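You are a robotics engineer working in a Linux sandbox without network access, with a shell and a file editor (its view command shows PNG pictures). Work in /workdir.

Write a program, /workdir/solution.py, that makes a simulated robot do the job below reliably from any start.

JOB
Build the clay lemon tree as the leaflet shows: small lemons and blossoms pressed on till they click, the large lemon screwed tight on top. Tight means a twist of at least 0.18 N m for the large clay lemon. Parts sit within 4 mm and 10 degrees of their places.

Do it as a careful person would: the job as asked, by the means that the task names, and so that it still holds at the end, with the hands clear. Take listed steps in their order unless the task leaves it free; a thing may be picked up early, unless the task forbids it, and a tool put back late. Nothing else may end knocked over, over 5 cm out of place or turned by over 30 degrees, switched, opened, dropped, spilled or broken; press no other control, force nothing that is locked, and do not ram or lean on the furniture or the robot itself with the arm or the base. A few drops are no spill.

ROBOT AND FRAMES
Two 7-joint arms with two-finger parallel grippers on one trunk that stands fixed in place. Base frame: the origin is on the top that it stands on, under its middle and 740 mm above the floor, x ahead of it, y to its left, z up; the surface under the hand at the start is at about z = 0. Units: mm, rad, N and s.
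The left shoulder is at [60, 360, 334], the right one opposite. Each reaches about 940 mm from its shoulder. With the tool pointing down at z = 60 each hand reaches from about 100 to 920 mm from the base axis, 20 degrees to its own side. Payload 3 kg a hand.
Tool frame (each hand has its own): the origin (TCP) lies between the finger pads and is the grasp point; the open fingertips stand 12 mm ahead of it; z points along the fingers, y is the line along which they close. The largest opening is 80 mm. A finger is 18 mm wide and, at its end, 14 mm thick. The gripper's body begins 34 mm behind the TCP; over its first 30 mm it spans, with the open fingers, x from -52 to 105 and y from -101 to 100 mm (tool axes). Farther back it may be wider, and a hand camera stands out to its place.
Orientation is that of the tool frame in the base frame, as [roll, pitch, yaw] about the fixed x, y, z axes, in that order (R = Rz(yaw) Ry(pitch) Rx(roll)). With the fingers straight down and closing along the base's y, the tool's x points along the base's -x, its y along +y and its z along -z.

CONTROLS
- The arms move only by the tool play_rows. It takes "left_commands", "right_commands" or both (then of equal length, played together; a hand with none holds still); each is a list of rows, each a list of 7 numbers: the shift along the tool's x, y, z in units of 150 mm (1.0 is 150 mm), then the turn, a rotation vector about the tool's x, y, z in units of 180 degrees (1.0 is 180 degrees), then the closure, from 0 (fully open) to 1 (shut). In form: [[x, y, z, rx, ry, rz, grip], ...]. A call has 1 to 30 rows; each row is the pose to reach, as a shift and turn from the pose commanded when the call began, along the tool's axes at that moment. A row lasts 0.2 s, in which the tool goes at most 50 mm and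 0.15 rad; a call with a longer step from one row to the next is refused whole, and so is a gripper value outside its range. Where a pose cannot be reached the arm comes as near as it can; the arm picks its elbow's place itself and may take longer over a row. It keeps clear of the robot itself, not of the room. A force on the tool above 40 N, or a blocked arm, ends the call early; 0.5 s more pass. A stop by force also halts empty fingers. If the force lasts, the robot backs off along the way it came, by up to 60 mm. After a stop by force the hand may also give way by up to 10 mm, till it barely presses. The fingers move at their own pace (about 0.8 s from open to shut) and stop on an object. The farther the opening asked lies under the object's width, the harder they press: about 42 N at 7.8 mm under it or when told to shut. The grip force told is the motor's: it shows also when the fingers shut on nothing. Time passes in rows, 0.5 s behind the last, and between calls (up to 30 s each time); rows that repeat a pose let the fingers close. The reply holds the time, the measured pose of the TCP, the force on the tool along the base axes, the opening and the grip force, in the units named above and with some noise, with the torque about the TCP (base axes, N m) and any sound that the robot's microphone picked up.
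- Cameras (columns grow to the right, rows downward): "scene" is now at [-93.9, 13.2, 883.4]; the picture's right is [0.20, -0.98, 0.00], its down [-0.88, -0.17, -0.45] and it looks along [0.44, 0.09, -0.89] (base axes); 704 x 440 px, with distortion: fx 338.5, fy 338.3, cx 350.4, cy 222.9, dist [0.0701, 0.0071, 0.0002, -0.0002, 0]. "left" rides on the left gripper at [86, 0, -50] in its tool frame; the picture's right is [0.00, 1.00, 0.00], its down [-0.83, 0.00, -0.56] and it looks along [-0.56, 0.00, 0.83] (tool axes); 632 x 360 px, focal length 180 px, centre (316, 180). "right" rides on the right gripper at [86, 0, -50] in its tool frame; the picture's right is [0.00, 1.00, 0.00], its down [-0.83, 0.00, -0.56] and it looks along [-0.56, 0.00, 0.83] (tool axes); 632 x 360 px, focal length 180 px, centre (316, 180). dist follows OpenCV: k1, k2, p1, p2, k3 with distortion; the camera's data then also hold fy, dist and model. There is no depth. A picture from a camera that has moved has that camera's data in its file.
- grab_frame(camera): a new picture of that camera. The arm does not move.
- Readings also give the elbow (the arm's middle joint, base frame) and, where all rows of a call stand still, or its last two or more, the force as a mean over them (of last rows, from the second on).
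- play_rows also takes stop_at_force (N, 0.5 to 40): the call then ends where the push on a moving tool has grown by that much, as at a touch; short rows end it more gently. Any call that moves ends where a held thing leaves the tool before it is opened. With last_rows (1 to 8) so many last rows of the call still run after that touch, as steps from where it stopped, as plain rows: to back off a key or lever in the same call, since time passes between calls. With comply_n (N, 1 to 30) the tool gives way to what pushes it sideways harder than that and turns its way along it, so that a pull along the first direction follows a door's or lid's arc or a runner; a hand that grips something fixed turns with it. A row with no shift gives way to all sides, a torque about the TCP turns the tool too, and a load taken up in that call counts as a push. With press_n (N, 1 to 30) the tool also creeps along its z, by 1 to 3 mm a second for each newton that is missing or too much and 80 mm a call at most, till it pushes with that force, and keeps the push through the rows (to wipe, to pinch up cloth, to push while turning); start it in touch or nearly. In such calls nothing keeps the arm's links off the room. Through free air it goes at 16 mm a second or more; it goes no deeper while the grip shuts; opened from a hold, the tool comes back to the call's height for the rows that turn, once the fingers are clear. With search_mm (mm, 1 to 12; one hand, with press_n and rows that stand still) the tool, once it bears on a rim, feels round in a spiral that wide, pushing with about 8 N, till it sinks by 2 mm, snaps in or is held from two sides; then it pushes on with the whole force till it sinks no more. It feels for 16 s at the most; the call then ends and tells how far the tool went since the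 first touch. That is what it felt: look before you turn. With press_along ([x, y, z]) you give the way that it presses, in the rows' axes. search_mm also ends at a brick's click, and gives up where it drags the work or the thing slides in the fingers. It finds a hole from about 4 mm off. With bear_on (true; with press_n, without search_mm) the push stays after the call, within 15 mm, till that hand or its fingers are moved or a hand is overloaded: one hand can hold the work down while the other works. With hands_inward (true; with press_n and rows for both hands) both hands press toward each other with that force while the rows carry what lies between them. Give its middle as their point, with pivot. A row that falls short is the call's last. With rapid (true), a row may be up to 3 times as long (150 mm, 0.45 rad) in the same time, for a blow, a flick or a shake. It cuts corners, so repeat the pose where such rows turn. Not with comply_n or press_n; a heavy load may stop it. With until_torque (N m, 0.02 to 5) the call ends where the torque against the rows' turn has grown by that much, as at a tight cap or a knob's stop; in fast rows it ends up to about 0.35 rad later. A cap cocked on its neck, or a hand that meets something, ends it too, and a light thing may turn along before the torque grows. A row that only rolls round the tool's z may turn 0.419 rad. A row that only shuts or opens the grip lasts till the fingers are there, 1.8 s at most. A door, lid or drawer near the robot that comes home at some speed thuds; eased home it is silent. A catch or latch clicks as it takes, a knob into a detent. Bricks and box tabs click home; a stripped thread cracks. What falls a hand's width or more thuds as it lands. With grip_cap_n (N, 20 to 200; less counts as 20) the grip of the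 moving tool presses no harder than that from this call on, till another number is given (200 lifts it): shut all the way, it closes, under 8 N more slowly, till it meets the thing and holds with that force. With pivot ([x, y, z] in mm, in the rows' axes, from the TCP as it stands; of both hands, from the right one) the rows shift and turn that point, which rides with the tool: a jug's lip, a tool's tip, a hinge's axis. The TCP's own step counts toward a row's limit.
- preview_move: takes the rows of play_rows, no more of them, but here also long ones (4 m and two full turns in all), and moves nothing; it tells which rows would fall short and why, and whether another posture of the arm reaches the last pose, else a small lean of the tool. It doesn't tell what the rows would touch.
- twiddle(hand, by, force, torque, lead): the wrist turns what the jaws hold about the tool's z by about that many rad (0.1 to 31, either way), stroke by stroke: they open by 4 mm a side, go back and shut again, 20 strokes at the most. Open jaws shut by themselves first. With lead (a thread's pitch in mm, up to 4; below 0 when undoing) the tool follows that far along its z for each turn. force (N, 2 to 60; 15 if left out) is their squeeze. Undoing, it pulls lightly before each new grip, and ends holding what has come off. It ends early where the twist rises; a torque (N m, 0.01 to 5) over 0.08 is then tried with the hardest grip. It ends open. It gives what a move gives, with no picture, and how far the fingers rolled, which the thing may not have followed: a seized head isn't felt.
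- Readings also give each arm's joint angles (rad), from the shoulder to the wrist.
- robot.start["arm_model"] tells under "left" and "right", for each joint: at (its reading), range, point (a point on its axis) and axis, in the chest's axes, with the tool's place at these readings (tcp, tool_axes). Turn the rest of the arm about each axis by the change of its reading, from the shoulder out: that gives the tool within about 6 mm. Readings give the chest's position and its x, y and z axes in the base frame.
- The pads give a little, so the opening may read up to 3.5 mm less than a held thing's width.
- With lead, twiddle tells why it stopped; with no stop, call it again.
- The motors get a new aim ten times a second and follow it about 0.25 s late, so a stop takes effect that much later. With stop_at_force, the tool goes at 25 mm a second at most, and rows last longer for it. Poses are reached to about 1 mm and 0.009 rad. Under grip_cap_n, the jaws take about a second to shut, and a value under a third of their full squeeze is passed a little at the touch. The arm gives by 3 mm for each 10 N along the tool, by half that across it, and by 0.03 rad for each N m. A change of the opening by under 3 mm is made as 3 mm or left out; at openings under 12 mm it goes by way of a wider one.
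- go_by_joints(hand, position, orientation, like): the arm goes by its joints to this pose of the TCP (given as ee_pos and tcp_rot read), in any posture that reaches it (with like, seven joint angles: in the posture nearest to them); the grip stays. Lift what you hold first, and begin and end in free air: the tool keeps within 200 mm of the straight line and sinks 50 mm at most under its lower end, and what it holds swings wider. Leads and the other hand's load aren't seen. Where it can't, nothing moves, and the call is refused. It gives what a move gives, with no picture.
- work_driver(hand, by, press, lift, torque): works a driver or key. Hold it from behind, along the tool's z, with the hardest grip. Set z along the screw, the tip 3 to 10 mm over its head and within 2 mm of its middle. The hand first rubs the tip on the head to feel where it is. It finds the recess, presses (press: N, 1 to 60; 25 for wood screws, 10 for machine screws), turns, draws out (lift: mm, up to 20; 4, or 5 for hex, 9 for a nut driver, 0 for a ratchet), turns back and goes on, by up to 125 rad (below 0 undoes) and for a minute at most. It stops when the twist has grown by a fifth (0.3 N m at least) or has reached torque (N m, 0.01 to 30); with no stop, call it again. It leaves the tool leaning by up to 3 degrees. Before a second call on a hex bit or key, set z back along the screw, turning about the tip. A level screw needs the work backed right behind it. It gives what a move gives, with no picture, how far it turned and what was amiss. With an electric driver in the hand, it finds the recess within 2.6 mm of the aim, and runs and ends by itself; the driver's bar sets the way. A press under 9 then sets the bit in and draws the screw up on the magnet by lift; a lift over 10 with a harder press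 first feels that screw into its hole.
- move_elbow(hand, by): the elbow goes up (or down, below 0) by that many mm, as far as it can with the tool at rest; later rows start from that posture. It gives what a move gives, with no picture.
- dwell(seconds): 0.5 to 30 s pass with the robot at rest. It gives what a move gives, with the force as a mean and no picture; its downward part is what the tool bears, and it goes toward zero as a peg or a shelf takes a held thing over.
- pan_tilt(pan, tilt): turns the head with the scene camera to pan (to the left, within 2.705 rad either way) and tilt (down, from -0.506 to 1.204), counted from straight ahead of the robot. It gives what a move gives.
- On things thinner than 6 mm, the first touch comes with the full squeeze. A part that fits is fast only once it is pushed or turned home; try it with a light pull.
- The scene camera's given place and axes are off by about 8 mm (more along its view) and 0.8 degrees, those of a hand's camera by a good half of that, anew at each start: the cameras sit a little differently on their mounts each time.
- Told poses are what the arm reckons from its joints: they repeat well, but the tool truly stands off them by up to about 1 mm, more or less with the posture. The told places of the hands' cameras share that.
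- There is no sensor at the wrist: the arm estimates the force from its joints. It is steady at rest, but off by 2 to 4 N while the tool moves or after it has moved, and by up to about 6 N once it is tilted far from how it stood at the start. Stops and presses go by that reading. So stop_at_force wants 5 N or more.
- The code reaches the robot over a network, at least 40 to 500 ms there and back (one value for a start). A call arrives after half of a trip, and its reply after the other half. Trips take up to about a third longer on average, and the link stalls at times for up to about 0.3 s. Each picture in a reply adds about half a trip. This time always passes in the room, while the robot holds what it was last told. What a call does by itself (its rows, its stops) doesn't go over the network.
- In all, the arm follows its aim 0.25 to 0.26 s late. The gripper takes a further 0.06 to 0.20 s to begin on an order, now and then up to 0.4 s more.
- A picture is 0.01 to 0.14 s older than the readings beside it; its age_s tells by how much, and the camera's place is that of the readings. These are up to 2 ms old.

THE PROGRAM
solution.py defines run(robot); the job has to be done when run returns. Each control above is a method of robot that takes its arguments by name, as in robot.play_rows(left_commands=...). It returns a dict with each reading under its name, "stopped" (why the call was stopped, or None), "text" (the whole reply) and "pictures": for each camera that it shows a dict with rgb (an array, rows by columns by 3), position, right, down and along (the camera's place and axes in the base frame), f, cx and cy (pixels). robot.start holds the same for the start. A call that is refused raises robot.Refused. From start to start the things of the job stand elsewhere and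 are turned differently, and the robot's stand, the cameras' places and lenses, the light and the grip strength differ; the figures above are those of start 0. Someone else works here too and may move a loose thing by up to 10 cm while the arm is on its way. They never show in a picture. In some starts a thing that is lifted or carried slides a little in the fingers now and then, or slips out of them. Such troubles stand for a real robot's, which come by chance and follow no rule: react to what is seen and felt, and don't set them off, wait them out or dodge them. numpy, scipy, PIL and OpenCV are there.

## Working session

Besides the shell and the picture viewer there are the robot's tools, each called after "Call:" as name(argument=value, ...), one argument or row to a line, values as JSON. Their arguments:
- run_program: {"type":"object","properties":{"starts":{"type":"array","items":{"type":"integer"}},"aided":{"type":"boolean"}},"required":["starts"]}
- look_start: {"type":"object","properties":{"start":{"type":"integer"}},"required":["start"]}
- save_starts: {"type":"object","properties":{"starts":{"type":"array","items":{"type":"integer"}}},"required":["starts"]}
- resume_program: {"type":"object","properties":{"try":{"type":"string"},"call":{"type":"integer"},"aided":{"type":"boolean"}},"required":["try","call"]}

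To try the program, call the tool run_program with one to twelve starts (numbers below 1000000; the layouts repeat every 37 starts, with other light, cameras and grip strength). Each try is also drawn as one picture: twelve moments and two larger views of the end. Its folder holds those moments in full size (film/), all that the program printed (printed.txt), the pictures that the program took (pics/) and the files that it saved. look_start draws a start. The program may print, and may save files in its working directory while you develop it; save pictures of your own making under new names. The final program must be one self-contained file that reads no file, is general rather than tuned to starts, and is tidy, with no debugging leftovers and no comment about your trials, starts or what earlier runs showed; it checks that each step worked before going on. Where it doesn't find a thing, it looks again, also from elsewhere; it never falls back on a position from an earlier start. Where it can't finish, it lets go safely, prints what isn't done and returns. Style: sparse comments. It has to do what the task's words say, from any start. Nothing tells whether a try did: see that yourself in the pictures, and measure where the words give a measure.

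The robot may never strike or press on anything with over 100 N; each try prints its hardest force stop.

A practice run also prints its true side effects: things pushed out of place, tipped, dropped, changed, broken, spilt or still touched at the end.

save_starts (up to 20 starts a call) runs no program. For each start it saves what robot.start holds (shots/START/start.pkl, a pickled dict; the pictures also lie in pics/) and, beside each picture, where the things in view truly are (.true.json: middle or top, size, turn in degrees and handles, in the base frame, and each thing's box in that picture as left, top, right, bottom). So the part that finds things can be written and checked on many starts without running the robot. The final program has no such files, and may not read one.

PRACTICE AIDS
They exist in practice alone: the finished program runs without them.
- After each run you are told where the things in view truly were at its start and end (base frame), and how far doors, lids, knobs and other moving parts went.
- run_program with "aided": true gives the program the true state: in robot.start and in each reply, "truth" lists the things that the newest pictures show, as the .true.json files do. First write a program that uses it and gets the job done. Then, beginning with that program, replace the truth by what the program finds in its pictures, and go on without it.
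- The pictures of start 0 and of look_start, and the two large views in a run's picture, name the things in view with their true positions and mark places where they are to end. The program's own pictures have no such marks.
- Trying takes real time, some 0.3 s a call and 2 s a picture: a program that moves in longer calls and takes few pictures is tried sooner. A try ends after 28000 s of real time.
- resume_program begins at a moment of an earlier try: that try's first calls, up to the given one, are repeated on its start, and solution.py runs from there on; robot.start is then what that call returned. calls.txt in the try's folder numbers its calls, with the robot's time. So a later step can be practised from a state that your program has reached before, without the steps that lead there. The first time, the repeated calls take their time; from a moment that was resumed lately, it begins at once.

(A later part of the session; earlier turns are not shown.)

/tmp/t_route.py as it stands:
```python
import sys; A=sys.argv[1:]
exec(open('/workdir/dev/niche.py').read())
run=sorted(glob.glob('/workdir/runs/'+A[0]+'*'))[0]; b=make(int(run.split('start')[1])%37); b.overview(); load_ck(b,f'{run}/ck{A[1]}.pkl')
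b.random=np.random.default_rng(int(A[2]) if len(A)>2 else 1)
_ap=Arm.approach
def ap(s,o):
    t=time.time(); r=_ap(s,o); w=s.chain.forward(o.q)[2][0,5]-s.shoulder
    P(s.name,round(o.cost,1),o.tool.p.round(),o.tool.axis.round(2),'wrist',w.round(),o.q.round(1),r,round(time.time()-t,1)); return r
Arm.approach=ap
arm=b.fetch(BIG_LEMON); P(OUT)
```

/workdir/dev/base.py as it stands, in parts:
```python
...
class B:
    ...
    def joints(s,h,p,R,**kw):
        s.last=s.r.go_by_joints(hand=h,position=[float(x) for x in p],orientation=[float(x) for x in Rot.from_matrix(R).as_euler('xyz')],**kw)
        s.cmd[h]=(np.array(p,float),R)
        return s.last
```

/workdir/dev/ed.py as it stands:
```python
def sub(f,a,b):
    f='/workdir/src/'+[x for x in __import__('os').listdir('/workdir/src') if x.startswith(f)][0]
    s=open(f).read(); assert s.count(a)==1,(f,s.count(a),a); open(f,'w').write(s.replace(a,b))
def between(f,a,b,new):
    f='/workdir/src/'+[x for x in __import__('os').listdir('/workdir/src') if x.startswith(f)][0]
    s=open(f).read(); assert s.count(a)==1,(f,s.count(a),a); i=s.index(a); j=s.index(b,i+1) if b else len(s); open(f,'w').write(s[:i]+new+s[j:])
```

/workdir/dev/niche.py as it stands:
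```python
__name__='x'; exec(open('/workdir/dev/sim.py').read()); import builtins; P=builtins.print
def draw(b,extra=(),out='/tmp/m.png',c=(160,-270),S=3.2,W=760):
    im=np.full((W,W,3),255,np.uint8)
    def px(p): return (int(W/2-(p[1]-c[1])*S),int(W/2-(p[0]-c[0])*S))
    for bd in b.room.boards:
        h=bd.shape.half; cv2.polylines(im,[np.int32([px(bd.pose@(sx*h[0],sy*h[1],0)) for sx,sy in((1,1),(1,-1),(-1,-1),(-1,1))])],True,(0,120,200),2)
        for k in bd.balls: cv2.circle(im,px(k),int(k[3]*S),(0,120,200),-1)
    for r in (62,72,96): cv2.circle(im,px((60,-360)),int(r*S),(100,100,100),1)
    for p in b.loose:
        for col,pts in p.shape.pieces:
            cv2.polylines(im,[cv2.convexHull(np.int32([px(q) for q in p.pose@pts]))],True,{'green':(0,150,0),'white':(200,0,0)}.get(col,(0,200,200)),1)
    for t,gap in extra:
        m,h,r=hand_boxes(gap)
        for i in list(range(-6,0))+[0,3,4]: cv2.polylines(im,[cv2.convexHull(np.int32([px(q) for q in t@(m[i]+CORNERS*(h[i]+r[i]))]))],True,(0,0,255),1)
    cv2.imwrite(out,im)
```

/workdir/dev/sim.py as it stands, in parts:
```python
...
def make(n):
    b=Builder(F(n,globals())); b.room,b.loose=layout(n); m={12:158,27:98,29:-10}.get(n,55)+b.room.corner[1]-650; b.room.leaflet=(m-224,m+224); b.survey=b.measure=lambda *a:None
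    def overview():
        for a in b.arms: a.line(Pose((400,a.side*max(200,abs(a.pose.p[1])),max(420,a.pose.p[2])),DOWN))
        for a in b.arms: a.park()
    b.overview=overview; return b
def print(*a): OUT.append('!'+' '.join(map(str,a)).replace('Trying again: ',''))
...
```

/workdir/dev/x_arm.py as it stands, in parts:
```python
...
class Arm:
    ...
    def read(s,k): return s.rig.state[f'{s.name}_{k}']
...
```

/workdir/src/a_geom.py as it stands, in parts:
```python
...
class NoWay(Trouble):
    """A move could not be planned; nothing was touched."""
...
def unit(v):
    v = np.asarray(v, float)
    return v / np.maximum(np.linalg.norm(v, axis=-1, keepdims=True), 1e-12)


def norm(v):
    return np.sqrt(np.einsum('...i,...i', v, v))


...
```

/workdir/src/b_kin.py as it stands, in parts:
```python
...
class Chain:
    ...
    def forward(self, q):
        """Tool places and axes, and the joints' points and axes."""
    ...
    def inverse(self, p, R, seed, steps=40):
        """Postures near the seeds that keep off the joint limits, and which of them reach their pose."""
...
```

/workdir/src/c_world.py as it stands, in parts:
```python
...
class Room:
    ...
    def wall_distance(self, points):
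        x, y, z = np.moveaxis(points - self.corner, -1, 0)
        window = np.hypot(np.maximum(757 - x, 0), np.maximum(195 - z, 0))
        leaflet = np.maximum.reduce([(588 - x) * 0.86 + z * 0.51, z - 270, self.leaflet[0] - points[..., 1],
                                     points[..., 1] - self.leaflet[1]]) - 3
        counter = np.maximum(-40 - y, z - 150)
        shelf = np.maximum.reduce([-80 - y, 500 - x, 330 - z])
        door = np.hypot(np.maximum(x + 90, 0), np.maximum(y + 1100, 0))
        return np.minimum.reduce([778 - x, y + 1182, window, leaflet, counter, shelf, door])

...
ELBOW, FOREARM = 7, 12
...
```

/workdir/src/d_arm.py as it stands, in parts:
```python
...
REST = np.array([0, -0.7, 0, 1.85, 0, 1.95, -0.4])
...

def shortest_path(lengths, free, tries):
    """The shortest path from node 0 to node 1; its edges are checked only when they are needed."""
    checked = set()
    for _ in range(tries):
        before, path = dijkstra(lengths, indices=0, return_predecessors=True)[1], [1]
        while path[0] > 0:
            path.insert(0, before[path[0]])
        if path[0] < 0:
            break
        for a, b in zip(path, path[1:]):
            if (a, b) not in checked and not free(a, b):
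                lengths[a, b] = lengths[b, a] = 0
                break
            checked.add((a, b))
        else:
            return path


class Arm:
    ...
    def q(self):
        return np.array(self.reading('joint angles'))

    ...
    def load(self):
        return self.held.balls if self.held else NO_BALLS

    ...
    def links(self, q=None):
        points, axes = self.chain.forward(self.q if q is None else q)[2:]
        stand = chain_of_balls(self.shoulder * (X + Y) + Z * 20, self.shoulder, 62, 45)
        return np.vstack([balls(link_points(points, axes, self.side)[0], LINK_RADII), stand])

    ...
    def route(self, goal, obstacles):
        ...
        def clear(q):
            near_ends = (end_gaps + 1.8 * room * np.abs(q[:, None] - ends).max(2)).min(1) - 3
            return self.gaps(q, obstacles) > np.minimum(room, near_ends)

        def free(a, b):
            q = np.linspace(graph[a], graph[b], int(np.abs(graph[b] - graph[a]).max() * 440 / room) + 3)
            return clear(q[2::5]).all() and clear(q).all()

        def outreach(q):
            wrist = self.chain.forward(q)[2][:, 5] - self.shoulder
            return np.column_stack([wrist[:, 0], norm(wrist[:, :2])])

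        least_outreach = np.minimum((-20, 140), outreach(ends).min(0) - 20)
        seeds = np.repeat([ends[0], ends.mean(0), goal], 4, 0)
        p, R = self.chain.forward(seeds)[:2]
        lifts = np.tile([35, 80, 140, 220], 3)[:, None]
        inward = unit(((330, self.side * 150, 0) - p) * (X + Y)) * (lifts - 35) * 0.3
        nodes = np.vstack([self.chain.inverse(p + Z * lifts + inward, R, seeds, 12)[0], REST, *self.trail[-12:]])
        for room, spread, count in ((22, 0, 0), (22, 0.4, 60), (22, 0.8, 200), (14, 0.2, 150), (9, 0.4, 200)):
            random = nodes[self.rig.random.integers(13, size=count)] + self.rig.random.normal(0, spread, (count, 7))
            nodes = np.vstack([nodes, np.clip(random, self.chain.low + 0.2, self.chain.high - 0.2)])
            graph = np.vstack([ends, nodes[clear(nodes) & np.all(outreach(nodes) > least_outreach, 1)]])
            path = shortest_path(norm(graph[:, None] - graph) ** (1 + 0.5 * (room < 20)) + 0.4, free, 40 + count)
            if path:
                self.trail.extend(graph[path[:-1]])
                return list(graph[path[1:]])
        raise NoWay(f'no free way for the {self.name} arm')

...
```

```bash
cd /workdir && grep -h -c POSTURE runs/04[012]*/log.txt | tr '\n' ' '; echo; grep POSTURE runs/04[012]*/log.txt | sed 's/runs\///; s/\/log.txt://' | cut -c1-150; python3 - <<'EOF'
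import glob,numpy as np
R=[]
for f in glob.glob('/workdir/runs/04[012]*/joints.txt'):
    for l in open(f):
        w=l.split(); v=np.array(w[4:],float); R.append([w[1]=='right',*v[7:14],np.abs(v[7:14]-v[14:]).max()])
R=np.array(R)
for lo,hi in zip(np.arange(-1.6,-0.6,0.1),np.arange(-1.5,-0.5,0.1)):
    m=(R[:,2]>=lo)&(R[:,2]<hi); print(round(lo,1),m.sum(),(m&(R[:,0]>0)).sum(),(R[m,-1]>0.2).sum())
EOF
```

```text
3 0 0 2 0 1 2 1 3 0 9 3 1 0 0 2 1 1 5 0 2 3 1 4 2 2 0 1 
040_start103 236  POSTURE right (-0.10 -0.57 0.35 2.17 -1.26 0.81 -0.49) (0.38 -0.52 0.03 2.16 -1.44 1.02 -0.45)
040_start103 310    POSTURE left (1.49 -0.05 -0.54 2.33 -0.62 0.74 -0.30) (1.28 -0.05 -0.33 2.33 -0.61 0.73 -0.31)
040_start1031045    POSTURE right (0.86 0.04 0.01 2.15 -0.33 1.76 -1.74) (0.62 0.04 0.25 2.14 -0.33 1.76 -1.73)
040_start39 300  POSTURE left (1.41 -0.04 -0.24 2.38 -0.01 0.82 0.13) (1.17 -0.04 0.00 2.38 0.00 0.81 0.13)
040_start39 682  POSTURE right (1.12 -0.05 -0.10 2.19 0.42 1.36 0.33) (0.92 -0.05 0.10 2.19 0.42 1.36 0.32)
040_start56 169    POSTURE right (0.57 -0.02 0.01 2.45 0.03 0.75 -2.58) (0.24 -0.02 0.34 2.45 0.03 0.75 -2.58)
040_start65 256    POSTURE left (0.93 -0.03 0.04 2.57 0.05 0.65 1.50) (0.71 -0.03 0.26 2.56 0.06 0.65 1.49)
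040_start65 302  POSTURE left (0.49 0.02 0.76 2.28 0.03 1.14 0.42) (1.01 0.02 0.24 2.28 0.04 1.15 0.42)
040_start69 757  POSTURE left (-0.08 -1.11 0.46 2.36 -0.28 0.99 -0.40) (0.51 -0.93 0.21 2.31 -0.79 1.24 -0.03)
040_start84  48  POSTURE left (-0.20 0.02 -0.02 2.71 -0.19 1.36 -0.09) (0.25 0.03 -0.47 2.71 -0.18 1.36 -0.10)
040_start84 263    POSTURE left (0.67 -0.00 -0.05 2.51 0.28 0.88 -2.56) (0.44 -0.00 0.19 2.51 0.28 0.88 -2.56)
040_start84 868  POSTURE right (1.06 -0.05 0.01 2.29 0.00 0.91 -2.59) (0.81 -0.06 0.27 2.29 0.02 0.90 -2.61)
041_start102 584  POSTURE right (1.52 -0.00 -0.22 2.12 0.36 0.70 -0.58) (1.76 -0.01 -0.46 2.13 0.35 0.70 -0.58)
041_start102 945  POSTURE left (1.54 -1.02 -0.33 2.07 -0.02 0.58 0.08) (1.04 -0.91 -0.16 2.03 0.67 0.71 -0.37)
041_start102 981  POSTURE left (1.61 -1.51 -0.45 2.44 0.25 1.97 0.51) (1.18 -1.31 -0.39 2.41 0.38 2.10 0.13)
041_start102 987  POSTURE left (1.92 -1.31 -0.51 2.38 1.10 1.87 1.33) (1.56 -1.12 -0.47 2.35 1.26 2.19 1.22)
041_start102 995  POSTURE left (1.00 -1.53 -0.79 2.70 1.20 2.60 0.99) (0.76 -1.27 -0.74 2.65 1.17 2.90 0.77)
041_start1021035  POSTURE left (1.55 -1.53 -0.32 2.16 0.65 1.86 0.77) (0.92 -1.25 -0.43 2.09 0.93 2.30 0.38)
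041_start1021044  POSTURE left (1.52 -1.44 -0.15 1.30 0.08 1.91 1.88) (0.78 -1.04 -0.84 1.22 0.90 2.24 1.33)
041_start1021063  POSTURE left (1.08 -1.16 0.16 2.01 0.06 1.89 0.68) (1.89 -1.07 0.06 1.99 -0.31 1.97 1.24)
041_start1021069  POSTURE left (1.27 -1.53 -0.45 2.36 0.40 2.49 0.75) (0.84 -1.32 -0.40 2.31 0.26 2.64 0.17)
041_start121  50  POSTURE left (-0.21 0.02 -0.02 2.71 -0.19 1.36 -0.09) (0.26 0.03 -0.49 2.71 -0.18 1.36 -0.11)
041_start121 337    POSTURE left (0.68 -0.00 -0.05 2.51 0.26 0.88 -2.60) (0.46 -0.01 0.17 2.51 0.26 0.88 -2.60)
041_start121 762  POSTURE left (2.38 -1.00 -0.78 2.21 1.02 2.64 -0.18) (2.14 -0.80 -0.71 2.16 1.00 2.85 -0.39)
041_start140 458    POSTURE right (1.06 -0.02 0.01 2.34 -0.01 0.83 -0.70) (0.85 -0.02 0.22 2.34 0.00 0.83 -0.71)
041_start72 122  POSTURE right (0.55 0.52 0.01 0.26 0.03 2.32 -0.13) (0.56 0.29 -0.02 0.68 0.04 2.13 -0.14)
041_start72 572  POSTURE right (0.65 -0.03 -0.24 2.55 0.43 0.93 0.63) (0.40 -0.03 0.01 2.55 0.44 0.93 0.62)
041_start86 340    POSTURE left (1.35 -0.07 -0.42 2.34 -0.80 0.80 -1.97) (1.12 -0.07 -0.20 2.34 -0.78 0.79 -1.98)
041_start89 794   POSTURE right (1.01 0.04 0.18 2.09 0.05 1.08 -3.35) (1.22 0.04 -0.04 2.09 0.06 1.08 -3.35)
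042_start139 308    POSTURE left (0.92 -0.03 0.04 2.57 0.06 0.64 1.53) (0.70 -0.03 0.26 2.57 0.07 0.64 1.52)
042_start139 681  POSTURE left (-0.29 -0.71 0.52 2.28 -1.28 0.72 -1.60) (0.21 -0.59 0.21 2.26 -1.50 1.00 -1.55)
042_start1391127  POSTURE left (0.10 -1.17 0.09 1.71 -0.25 2.57 -0.50) (1.77 -1.00 0.07 1.66 0.13 2.70 1.49)
042_start1391133  POSTURE left (2.05 -1.53 0.76 2.38 0.38 1.96 0.62) (2.35 -1.26 0.73 2.40 0.23 1.84 0.93)
042_start1391155  POSTURE left (1.85 -1.53 0.57 2.84 2.55 1.73 -0.83) (2.32 -1.26 0.37 2.78 2.27 1.39 -1.15)
042_start50 397    POSTURE right (0.78 0.24 0.29 2.10 -0.20 0.87 -0.56) (0.78 0.47 0.38 1.93 -0.32 0.81 -0.68)
042_start50 587    POSTURE right (0.24 -0.01 -0.03 2.04 0.29 1.97 -1.27) (0.02 -0.00 0.20 2.04 0.28 1.97 -1.27)
042_start58 184  POSTURE left (0.15 -0.61 -0.10 2.00 0.70 1.34 -0.21) (-1.00 -0.76 0.47 1.93 1.24 1.85 -0.50)
042_start58 249  POSTURE left (0.15 -0.62 -0.10 2.00 0.70 1.34 -0.21) (-1.00 -0.76 0.47 1.93 1.24 1.86 -0.49)
042_start58 639    POSTURE right (1.17 0.01 0.00 2.35 -0.06 0.81 -0.88) (0.97 0.01 0.20 2.35 -0.06 0.81 -0.89)
042_start60 406    POSTURE right (1.05 0.05 -0.06 2.20 -0.02 1.14 -3.20) (0.83 0.05 0.16 2.20 -0.03 1.13 -3.19)
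042_start61  94  POSTURE right (1.17 -0.03 0.10 2.13 -0.13 1.46 -0.27) (0.84 -0.03 0.42 2.13 -0.12 1.46 -0.28)
042_start61 104   POSTURE right (1.17 -0.03 0.10 2.13 -0.13 1.46 -0.27) (0.96 -0.03 0.30 2.13 -0.12 1.46 -0.27)
042_start61 489    POSTURE right (0.90 -0.33 -0.28 2.51 -0.04 1.03 0.57) (0.70 0.07 -0.41 2.63 0.10 0.57 0.49)
042_start61 848    POSTURE left (0.82 0.31 0.32 1.64 -0.44 1.74 -2.29) (0.75 0.95 0.65 1.32 -0.99 1.07 -1.52)
042_start63 391  POSTURE right (0.56 0.12 -0.96 2.82 0.96 0.60 -2.76) (0.07 -0.82 -0.49 2.87 0.05 1.10 -1.74)
042_start63 584  POSTURE right (0.17 0.02 0.09 2.63 0.14 0.92 0.16) (0.38 0.02 -0.12 2.63 0.14 0.92 0.15)
042_start64 149    POSTURE right (0.86 0.01 -0.05 2.54 0.09 0.56 -1.10) (0.58 0.02 0.23 2.54 0.09 0.56 -1.10)
042_start64 373    POSTURE right (0.48 -0.00 0.54 2.75 1.66 -0.17 1.49) (0.71 0.00 0.31 2.74 1.70 -0.17 1.45)
042_start75  30 POSTURE right (1.31 0.01 -0.61 2.26 0.21 1.73 0.20) (1.08 0.01 -0.38 2.26 0.20 1.72 0.21)
-1.6 12 0 6
-1.5 12 0 1
-1.4 78 1 1
-1.3 244 1 0
-1.2 154 6 3
-1.1 228 129 1
-1.0 344 186 1
-0.9 170 66 0
-0.8 691 326 1
-0.7 118 48 2
```

```bash
cd /workdir && cat > /tmp/t_dev.py <<'EOF'
exec(open('/workdir/dev/niche.py').read())
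np.set_printoptions(suppress=True,linewidth=220,precision=2)
b=make(0); D=[]
for f in sorted(glob.glob('/workdir/runs/04[012]*/joints.txt')):
    d=os.path.dirname(f); b.room.corner=pickle.load(open(d+'/ck1.pkl','rb'))['corner']
    for l in open(f):
        w=l.split(); a=b.arms[w[1]=='right']
        v=np.array(w[4:],float); q0,ql,q1=v[:7],v[7:14],v[14:]
        dev=norm(a.links(ql)-a.links(q1))[ELBOW:].max(); D.append(dev)
        if dev>45 and ql[1]>-1.2:
            p,R,pts,_=a.chain.forward(np.linspace(q0,ql,13)); p2=a.chain.forward(np.linspace(q0,q1,13))[0]
            P(d[-12:],w[0],w[1][0],'dev',round(dev),q0,ql,q1,'bulge',round(norm(p-np.linspace(p[0],p[-1],13)).max()),round(norm(p2-np.linspace(p[0],p[-1],13)).max()),'sink',round(min(p[0,2],p[-1,2])-p[:,2].min()),p[0].round(),p[-1].round())
P(np.percentile(D,[50,90,99,99.7]))
EOF
python3 /tmp/t_dev.py 2>&1 | grep -v FAKE
```

```text
040_start103 236 r dev 72 [ 0.01 -0.7  -0.    1.85  0.    1.95 -0.4 ] [-0.1  -0.57  0.35  2.17 -1.26  0.81 -0.49] [ 0.38 -0.52  0.03  2.16 -1.44  1.02 -0.45] bulge 79 89 sink 4 [ 333. -359.  658.] [ 556. -283.  675.]
/040_start69 757 l dev 164 [ 0.34  0.45  1.09  2.33 -1.12  1.97 -0.28] [-0.08 -1.11  0.46  2.36 -0.28  0.99 -0.41] [ 0.51 -0.93  0.21  2.31 -0.79  1.24 -0.03] bulge 98 83 sink 0 [294.  45. 224.] [365. 214. 666.]
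/040_start84 801 l dev 52 [ 1.07 -0.96 -0.31  2.04 -0.94  2.58 -0.43] [ 1.24 -1.16  0.66  2.36 -0.16  2.14 -0.83] [ 1.39 -1.06  0.6   2.35 -0.19  2.17 -0.68] bulge 65 75 sink 0 [260. 480. 632.] [-12. 225. 511.]
041_start102 945 l dev 127 [ 1.23 -0.62 -0.09  2.3   0.03  0.84 -0.03] [ 1.54 -1.02 -0.33  2.07 -0.02  0.58  0.08] [ 1.04 -0.91 -0.16  2.03  0.67  0.71 -0.37] bulge 38 31 sink 0 [256. -63. 560.] [275. 104. 876.]
041_start102 1063 l dev 210 [ 0.51 -0.79  0.46  2.84  0.35  1.85  0.04] [ 1.07 -1.16  0.16  2.01  0.06  1.89  0.68] [ 1.89 -1.07  0.06  1.99 -0.31  1.97  1.24] bulge 75 60 sink 0 [104. 214. 283.] [ 57. 205. 689.]
041_start121 762 l dev 81 [ 0.66 -0.71  0.14  2.26  0.38  2.36 -0.5 ] [ 2.38 -1.   -0.78  2.21  1.02  2.64 -0.18] [ 2.14 -0.8  -0.71  2.16  1.    2.85 -0.39] bulge 81 68 sink 0 [109. 182. 514.] [101. 279. 675.]
/041_start72 122 r dev 76 [ 1.16  0.85 -0.07  0.92  0.06  1.37  0.05] [ 0.55  0.52  0.01  0.26  0.03  2.32 -0.13] [ 0.56  0.29 -0.02  0.68  0.04  2.13 -0.14] bulge 80 74 sink 0 [398. 335. 278.] [511. -72. 696.]
042_start139 681 l dev 97 [ 0.01 -0.7  -0.    1.85 -0.    1.95 -0.4 ] [-0.29 -0.71  0.52  2.28 -1.28  0.72 -1.6 ] [ 0.21 -0.59  0.21  2.26 -1.5   1.   -1.55] bulge 83 92 sink 2 [333. 360. 658.] [529. 261. 665.]
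042_start139 1127 l dev 397 [ 0.01 -0.7  -0.01  1.85 -0.    1.95 -0.4 ] [ 0.1  -1.17  0.09  1.71 -0.25  2.57 -0.5 ] [ 1.77 -1.    0.07  1.66  0.13  2.7   1.49] bulge 23 142 sink 0 [333. 360. 658.] [ 20. 382. 708.]
/042_start50 397 r dev 81 [ 0.82  0.78  0.47  1.7  -0.47  0.79 -0.84] [ 0.78  0.24  0.29  2.1  -0.2   0.87 -0.56] [ 0.78  0.47  0.38  1.93 -0.32  0.81 -0.68] bulge 9 91 sink 0 [279. 272.  77.] [348. 127. 210.]
/042_start58 184 l dev 198 [ 0.01 -0.7  -0.    1.85 -0.    1.95 -0.4 ] [ 0.15 -0.61 -0.1   2.    0.7   1.34 -0.21] [-1.   -0.76  0.47  1.93  1.24  1.85 -0.5 ] bulge 18 42 sink 3 [332. 360. 659.] [458. 237. 686.]
/042_start58 249 l dev 198 [ 0.01 -0.7  -0.    1.85  0.    1.95 -0.39] [ 0.15 -0.61 -0.1   2.    0.7   1.34 -0.21] [-1.   -0.76  0.47  1.93  1.24  1.86 -0.49] bulge 18 41 sink 2 [332. 360. 659.] [458. 237. 687.]
/042_start61 489 r dev 203 [ 0.62  0.19 -0.44  2.64  0.24  0.48  0.37] [ 0.91 -0.33 -0.28  2.5  -0.04  1.03  0.57] [ 0.7   0.07 -0.41  2.63  0.1   0.57  0.49] bulge 31 221 sink 0 [ 450. -302.   77.] [ 392. -117.  292.]
/042_start61 848 l dev 242 [ 0.86  1.14  0.64  1.18 -1.22  0.97 -1.24] [ 0.82  0.31  0.32  1.64 -0.44  1.74 -2.29] [ 0.75  0.95  0.65  1.32 -0.99  1.07 -1.52] bulge 42 320 sink 0 [ 348. -380.   76.] [379. -82. 342.]
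/042_start63 391 r dev 296 [ 0.07 -0.82 -0.48  2.87  0.05  1.1  -1.74] [ 0.56  0.12 -0.96  2.82  0.96  0.6  -2.76] [ 0.07 -0.82 -0.49  2.87  0.05  1.1  -1.74] bulge 57 225 sink 0 [ 345. -414.  289.] [ 349. -470.   70.]
[ 2.35 20.12 28.86 49.79]
```

```bash
cd /workdir && python3 - <<'EOF'
exec(open('dev/ed.py').read())
sub('c_world',"np.maximum(y + 1100, 0)","np.maximum(y + 1065, 0)")
between('d_arm',"        least_outreach = ","        raise NoWay(f'no free way","""        def usable(q):
            return q[(self.chain.forward(q)[0][:, 2] < 620) & np.all(outreach(q) > least_outreach, 1)]

        least_outreach = np.minimum((-20, 140), outreach(ends).min(0) - 20)
        seeds = np.repeat([ends[0], ends.mean(0), goal], 4, 0)
        p, R = self.chain.forward(seeds)[:2]
        lifts = np.tile([35, 80, 140, 220], 3)[:, None]
        inward = unit(((330, self.side * 150, 0) - p) * (X + Y)) * (lifts - 35) * 0.3
        lifted = np.vstack([self.chain.inverse(p + Z * lifts + inward, R, seeds, 12)[0], REST])
        nodes = known = np.vstack([REST, usable(np.vstack([lifted, *self.trail[-12:]]))])
        for room, spread, count, tries in SEARCHES:
            random = self.rig.random.normal(self.rig.random.choice(lifted, count), spread)
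            random = np.clip(random, self.chain.low + 0.2, self.chain.high - 0.2)
            nodes = np.vstack([nodes, usable(random)]) if count else known
            graph = np.vstack([ends, nodes[clear(nodes)]])
            path = shortest_path(norm(graph[:, None] - graph) ** (1 + 0.5 * (room < 20)) + 0.4, free, tries)
            if path:
                self.trail.extend(graph[path[:-1]])
                return list(graph[path[1:]])
""")
sub('d_arm',"""

def shortest_path""","""
# Searches for a way: the clearance, the spread and number of further random postures, and the paths to try.
SEARCHES = [(22, 0, 0, 40), (22, 0.4, 70, 100), (22, 0.8, 250, 240), (14, 0.2, 150, 190), (9, 0.4, 220, 240), (7, 0, 0, 200)]


def shortest_path""")
EOF
python3 dev/wrap.py w; sed -n '1,12p' src/d_arm.py
for s in 5 6 7 8; do (timeout 550 python3 /tmp/t_route.py 042_start139 18 $s 2>&1 | grep -v FAKE > /tmp/r$s.txt) & done; wait; for s in 5 6 7 8; do echo $s $(grep -c False /tmp/r$s.txt) $(grep -c True /tmp/r$s.txt) $(tail -1 /tmp/r$s.txt); done; cat /tmp/r5.txt
```

```text
SEARCHES = [(22, 0, 0, 40), (22, 0.4, 70, 100), (22, 0.8, 250, 240),
            (14, 0.2, 150, 190), (9, 0.4, 220, 240), (7, 0, 0, 200)]

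# ---------------------------------------------------------------- an arm

OPEN = 80.0
REST = np.array([0, -0.7, 0, 1.85, 0, 1.95, -0.4])
# Points just behind the hand that the robot also keeps clear of itself.
GUARD = balls(list(itertools.product([-58], (-17, 0, 17), (-45, -85))), 0)

# Searches for a way: the clearance, the spread and number of further random postures, and the paths to try.
SEARCHES = [(22, 0, 0, 40), (22, 0.4, 70, 100), (22, 0.8, 250, 240),
            (14, 0.2, 150, 190), (9, 0.4, 220, 240), (7, 0, 0, 200)]

5 0 9 ['[ll95L142c12>90]', 'll90R-75c9']
6 0 9 ['[ll95L142c12>90]', 'll90R60c4']
7 0 9 ['[ll95L142c12>90]', 'll90R60c3']
8 0 9 ['[ll95L142c12>90]', 'll90R60c3']
left 4.7 [-71. 175.  62.] [ 0.82 -0.   -0.57] wrist [-250. -189.  -82.] [ 1.8  0.3  0.7  2.7 -0.7  1.2  0.1] True 0.8
right 9.2 [123. 174. 150.] [-0.42  0.   -0.91] wrist [117. 454.  20.] [ 0.7  0.4  0.7  2.2  0.3  0.8 -2. ] True 6.8
left 4.7 [-71. 175.  62.] [ 0.82 -0.   -0.57] wrist [-250. -189.  -82.] [ 1.8  0.3  0.7  2.7 -0.7  1.2  0.1] True 8.8
right 9.2 [123. 174. 150.] [-0.42  0.   -0.91] wrist [117. 454.  20.] [ 0.7  0.4  0.7  2.2  0.3  0.8 -2. ] True 2.6
left 11.9 [-10. 173.  25.] [ 0.8   0.19 -0.57] wrist [-231. -151. -110.] [ 0.8 -1.1  2.   2.8  0.7  1.2 -1.3] True 0.3
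left 2.5 [331. 374.  34.] [-0.69 -0.12 -0.71] wrist [353.  33. -41.] [-0.2  0.2  0.1  2.6  0.   1.1  0.2] True 5.2
left 1.5 [364. 373.  95.] [-0.42  0.   -0.91] wrist [313.  12. -14.] [-0.2  0.   0.1  2.7 -0.   0.8 -0. ] True 0.1
right 2.9 [330. 372. 103.] [ 0.  0. -1.] wrist [245. 648. -24.] [ 1.1  1.1  0.2  1.  -0.2  1.1 -1.9] True 0.1
right 8.7 [331. 374.  32.] [ 0.27 -0.09 -0.96] wrist [214. 661. -44.] [ 1.   1.2  0.6  1.  -0.9  1.2 -0.7] True 0.0
['[ll95L142c12>90]', 'll90R-75c9']
```

```bash
cd /workdir && ls && ls src dev runs 2>/dev/null | head -100 && wc -l src/*.py && cat dev/mk.sh && cat dev/sum.sh
```

```text
__pycache__
dev
pics
runs
shots
showtruth.py
solution.py
src
start0
dev:
base.py
corr0.pkl
dbg.py
e1.py
e2.py
e3.py
e3r.py
e4r.py
e5.py
e_self.py
ed.py
fake.py
jt.py
lay
leafview.py
lg.sh
lib.py
mk.sh
mont.py
niche.py
par.sh
presses.py
reach.py
show.py
sim.py
src041
src042
stats.py
sum.sh
t.py
t2.py
t3.py
t_board.py
t_cal.py
t_dim.py
t_dim2.py
t_dim3.py
t_find.py
t_find2.py
t_fing.py
t_flip.py
t_hold.py
t_hold2.py
t_kin.py
t_leaf.py
t_leaf0.py
t_lin.py
t_links.py
t_mos.py
t_pot.py
t_reach.py
t_self.py
t_signs.py
t_tree.py
t_tree2.py
t_trunk.py
t_wall.py
topview.py
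touch.py
trace.py
why.py
wrap.py
x_arm.py
x_door.py
x_niche.py
x_probe.py
x_probe2.py
x_refuse.py
x_rig.py

runs:
002_start1
004_start0
005_start0
006_start0
007_start0
008_start0
009_start2
009_start28
009_start34
010_start1
010_start15
010_start27
010_start32
010_start35
010_start7
011_start0
012_start0
013_start0
014_start0
015_start0
016_start25
017_start0
018_start0
019_start0
020_start0
021_start0
022_start0
023_start0
   155 src/a_geom.py
    47 src/b_kin.py
   139 src/c_world.py
   302 src/d_arm.py
    60 src/e_calib.py
   170 src/f_shapes.py
   152 src/g_fit.py
   232 src/h_plan.py
   219 src/i_find.py
   171 src/j_rig.py
   435 src/k_build.py
  2082 total
cd /workdir; cat src/*.py dev/trace.py $1 > solution.py; python3 -m pyflakes solution.py 2>/dev/null | head; cd /tmp; python3 -c "exec(compile(open('/workdir/solution.py').read(),'solution.py','exec'))"
# sum.sh RUN : the troubles of each try of a run
for d in /workdir/runs/$1_*; do echo "== $(basename $d)"; grep "^ *[0-9]* *! add\|! tighten\|! clear\|! free_hands\|BAD\|FAILED\|limit at\|blocked\|thud\|pop\|left the tool\|push_home\|Error" $d/log.txt | sed "s/ \+/ /g; s/'//g; s/play_rows //; s/ h-\?[0-9]* y-\?[0-9.]*//; s/small lemon/sl/; s/Trouble//; s/; the commanded.*//; s/ x([-0-9. ]*)//; s/(the readings.*//" | cut -c1-150 | head -${2:-14}; done
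```

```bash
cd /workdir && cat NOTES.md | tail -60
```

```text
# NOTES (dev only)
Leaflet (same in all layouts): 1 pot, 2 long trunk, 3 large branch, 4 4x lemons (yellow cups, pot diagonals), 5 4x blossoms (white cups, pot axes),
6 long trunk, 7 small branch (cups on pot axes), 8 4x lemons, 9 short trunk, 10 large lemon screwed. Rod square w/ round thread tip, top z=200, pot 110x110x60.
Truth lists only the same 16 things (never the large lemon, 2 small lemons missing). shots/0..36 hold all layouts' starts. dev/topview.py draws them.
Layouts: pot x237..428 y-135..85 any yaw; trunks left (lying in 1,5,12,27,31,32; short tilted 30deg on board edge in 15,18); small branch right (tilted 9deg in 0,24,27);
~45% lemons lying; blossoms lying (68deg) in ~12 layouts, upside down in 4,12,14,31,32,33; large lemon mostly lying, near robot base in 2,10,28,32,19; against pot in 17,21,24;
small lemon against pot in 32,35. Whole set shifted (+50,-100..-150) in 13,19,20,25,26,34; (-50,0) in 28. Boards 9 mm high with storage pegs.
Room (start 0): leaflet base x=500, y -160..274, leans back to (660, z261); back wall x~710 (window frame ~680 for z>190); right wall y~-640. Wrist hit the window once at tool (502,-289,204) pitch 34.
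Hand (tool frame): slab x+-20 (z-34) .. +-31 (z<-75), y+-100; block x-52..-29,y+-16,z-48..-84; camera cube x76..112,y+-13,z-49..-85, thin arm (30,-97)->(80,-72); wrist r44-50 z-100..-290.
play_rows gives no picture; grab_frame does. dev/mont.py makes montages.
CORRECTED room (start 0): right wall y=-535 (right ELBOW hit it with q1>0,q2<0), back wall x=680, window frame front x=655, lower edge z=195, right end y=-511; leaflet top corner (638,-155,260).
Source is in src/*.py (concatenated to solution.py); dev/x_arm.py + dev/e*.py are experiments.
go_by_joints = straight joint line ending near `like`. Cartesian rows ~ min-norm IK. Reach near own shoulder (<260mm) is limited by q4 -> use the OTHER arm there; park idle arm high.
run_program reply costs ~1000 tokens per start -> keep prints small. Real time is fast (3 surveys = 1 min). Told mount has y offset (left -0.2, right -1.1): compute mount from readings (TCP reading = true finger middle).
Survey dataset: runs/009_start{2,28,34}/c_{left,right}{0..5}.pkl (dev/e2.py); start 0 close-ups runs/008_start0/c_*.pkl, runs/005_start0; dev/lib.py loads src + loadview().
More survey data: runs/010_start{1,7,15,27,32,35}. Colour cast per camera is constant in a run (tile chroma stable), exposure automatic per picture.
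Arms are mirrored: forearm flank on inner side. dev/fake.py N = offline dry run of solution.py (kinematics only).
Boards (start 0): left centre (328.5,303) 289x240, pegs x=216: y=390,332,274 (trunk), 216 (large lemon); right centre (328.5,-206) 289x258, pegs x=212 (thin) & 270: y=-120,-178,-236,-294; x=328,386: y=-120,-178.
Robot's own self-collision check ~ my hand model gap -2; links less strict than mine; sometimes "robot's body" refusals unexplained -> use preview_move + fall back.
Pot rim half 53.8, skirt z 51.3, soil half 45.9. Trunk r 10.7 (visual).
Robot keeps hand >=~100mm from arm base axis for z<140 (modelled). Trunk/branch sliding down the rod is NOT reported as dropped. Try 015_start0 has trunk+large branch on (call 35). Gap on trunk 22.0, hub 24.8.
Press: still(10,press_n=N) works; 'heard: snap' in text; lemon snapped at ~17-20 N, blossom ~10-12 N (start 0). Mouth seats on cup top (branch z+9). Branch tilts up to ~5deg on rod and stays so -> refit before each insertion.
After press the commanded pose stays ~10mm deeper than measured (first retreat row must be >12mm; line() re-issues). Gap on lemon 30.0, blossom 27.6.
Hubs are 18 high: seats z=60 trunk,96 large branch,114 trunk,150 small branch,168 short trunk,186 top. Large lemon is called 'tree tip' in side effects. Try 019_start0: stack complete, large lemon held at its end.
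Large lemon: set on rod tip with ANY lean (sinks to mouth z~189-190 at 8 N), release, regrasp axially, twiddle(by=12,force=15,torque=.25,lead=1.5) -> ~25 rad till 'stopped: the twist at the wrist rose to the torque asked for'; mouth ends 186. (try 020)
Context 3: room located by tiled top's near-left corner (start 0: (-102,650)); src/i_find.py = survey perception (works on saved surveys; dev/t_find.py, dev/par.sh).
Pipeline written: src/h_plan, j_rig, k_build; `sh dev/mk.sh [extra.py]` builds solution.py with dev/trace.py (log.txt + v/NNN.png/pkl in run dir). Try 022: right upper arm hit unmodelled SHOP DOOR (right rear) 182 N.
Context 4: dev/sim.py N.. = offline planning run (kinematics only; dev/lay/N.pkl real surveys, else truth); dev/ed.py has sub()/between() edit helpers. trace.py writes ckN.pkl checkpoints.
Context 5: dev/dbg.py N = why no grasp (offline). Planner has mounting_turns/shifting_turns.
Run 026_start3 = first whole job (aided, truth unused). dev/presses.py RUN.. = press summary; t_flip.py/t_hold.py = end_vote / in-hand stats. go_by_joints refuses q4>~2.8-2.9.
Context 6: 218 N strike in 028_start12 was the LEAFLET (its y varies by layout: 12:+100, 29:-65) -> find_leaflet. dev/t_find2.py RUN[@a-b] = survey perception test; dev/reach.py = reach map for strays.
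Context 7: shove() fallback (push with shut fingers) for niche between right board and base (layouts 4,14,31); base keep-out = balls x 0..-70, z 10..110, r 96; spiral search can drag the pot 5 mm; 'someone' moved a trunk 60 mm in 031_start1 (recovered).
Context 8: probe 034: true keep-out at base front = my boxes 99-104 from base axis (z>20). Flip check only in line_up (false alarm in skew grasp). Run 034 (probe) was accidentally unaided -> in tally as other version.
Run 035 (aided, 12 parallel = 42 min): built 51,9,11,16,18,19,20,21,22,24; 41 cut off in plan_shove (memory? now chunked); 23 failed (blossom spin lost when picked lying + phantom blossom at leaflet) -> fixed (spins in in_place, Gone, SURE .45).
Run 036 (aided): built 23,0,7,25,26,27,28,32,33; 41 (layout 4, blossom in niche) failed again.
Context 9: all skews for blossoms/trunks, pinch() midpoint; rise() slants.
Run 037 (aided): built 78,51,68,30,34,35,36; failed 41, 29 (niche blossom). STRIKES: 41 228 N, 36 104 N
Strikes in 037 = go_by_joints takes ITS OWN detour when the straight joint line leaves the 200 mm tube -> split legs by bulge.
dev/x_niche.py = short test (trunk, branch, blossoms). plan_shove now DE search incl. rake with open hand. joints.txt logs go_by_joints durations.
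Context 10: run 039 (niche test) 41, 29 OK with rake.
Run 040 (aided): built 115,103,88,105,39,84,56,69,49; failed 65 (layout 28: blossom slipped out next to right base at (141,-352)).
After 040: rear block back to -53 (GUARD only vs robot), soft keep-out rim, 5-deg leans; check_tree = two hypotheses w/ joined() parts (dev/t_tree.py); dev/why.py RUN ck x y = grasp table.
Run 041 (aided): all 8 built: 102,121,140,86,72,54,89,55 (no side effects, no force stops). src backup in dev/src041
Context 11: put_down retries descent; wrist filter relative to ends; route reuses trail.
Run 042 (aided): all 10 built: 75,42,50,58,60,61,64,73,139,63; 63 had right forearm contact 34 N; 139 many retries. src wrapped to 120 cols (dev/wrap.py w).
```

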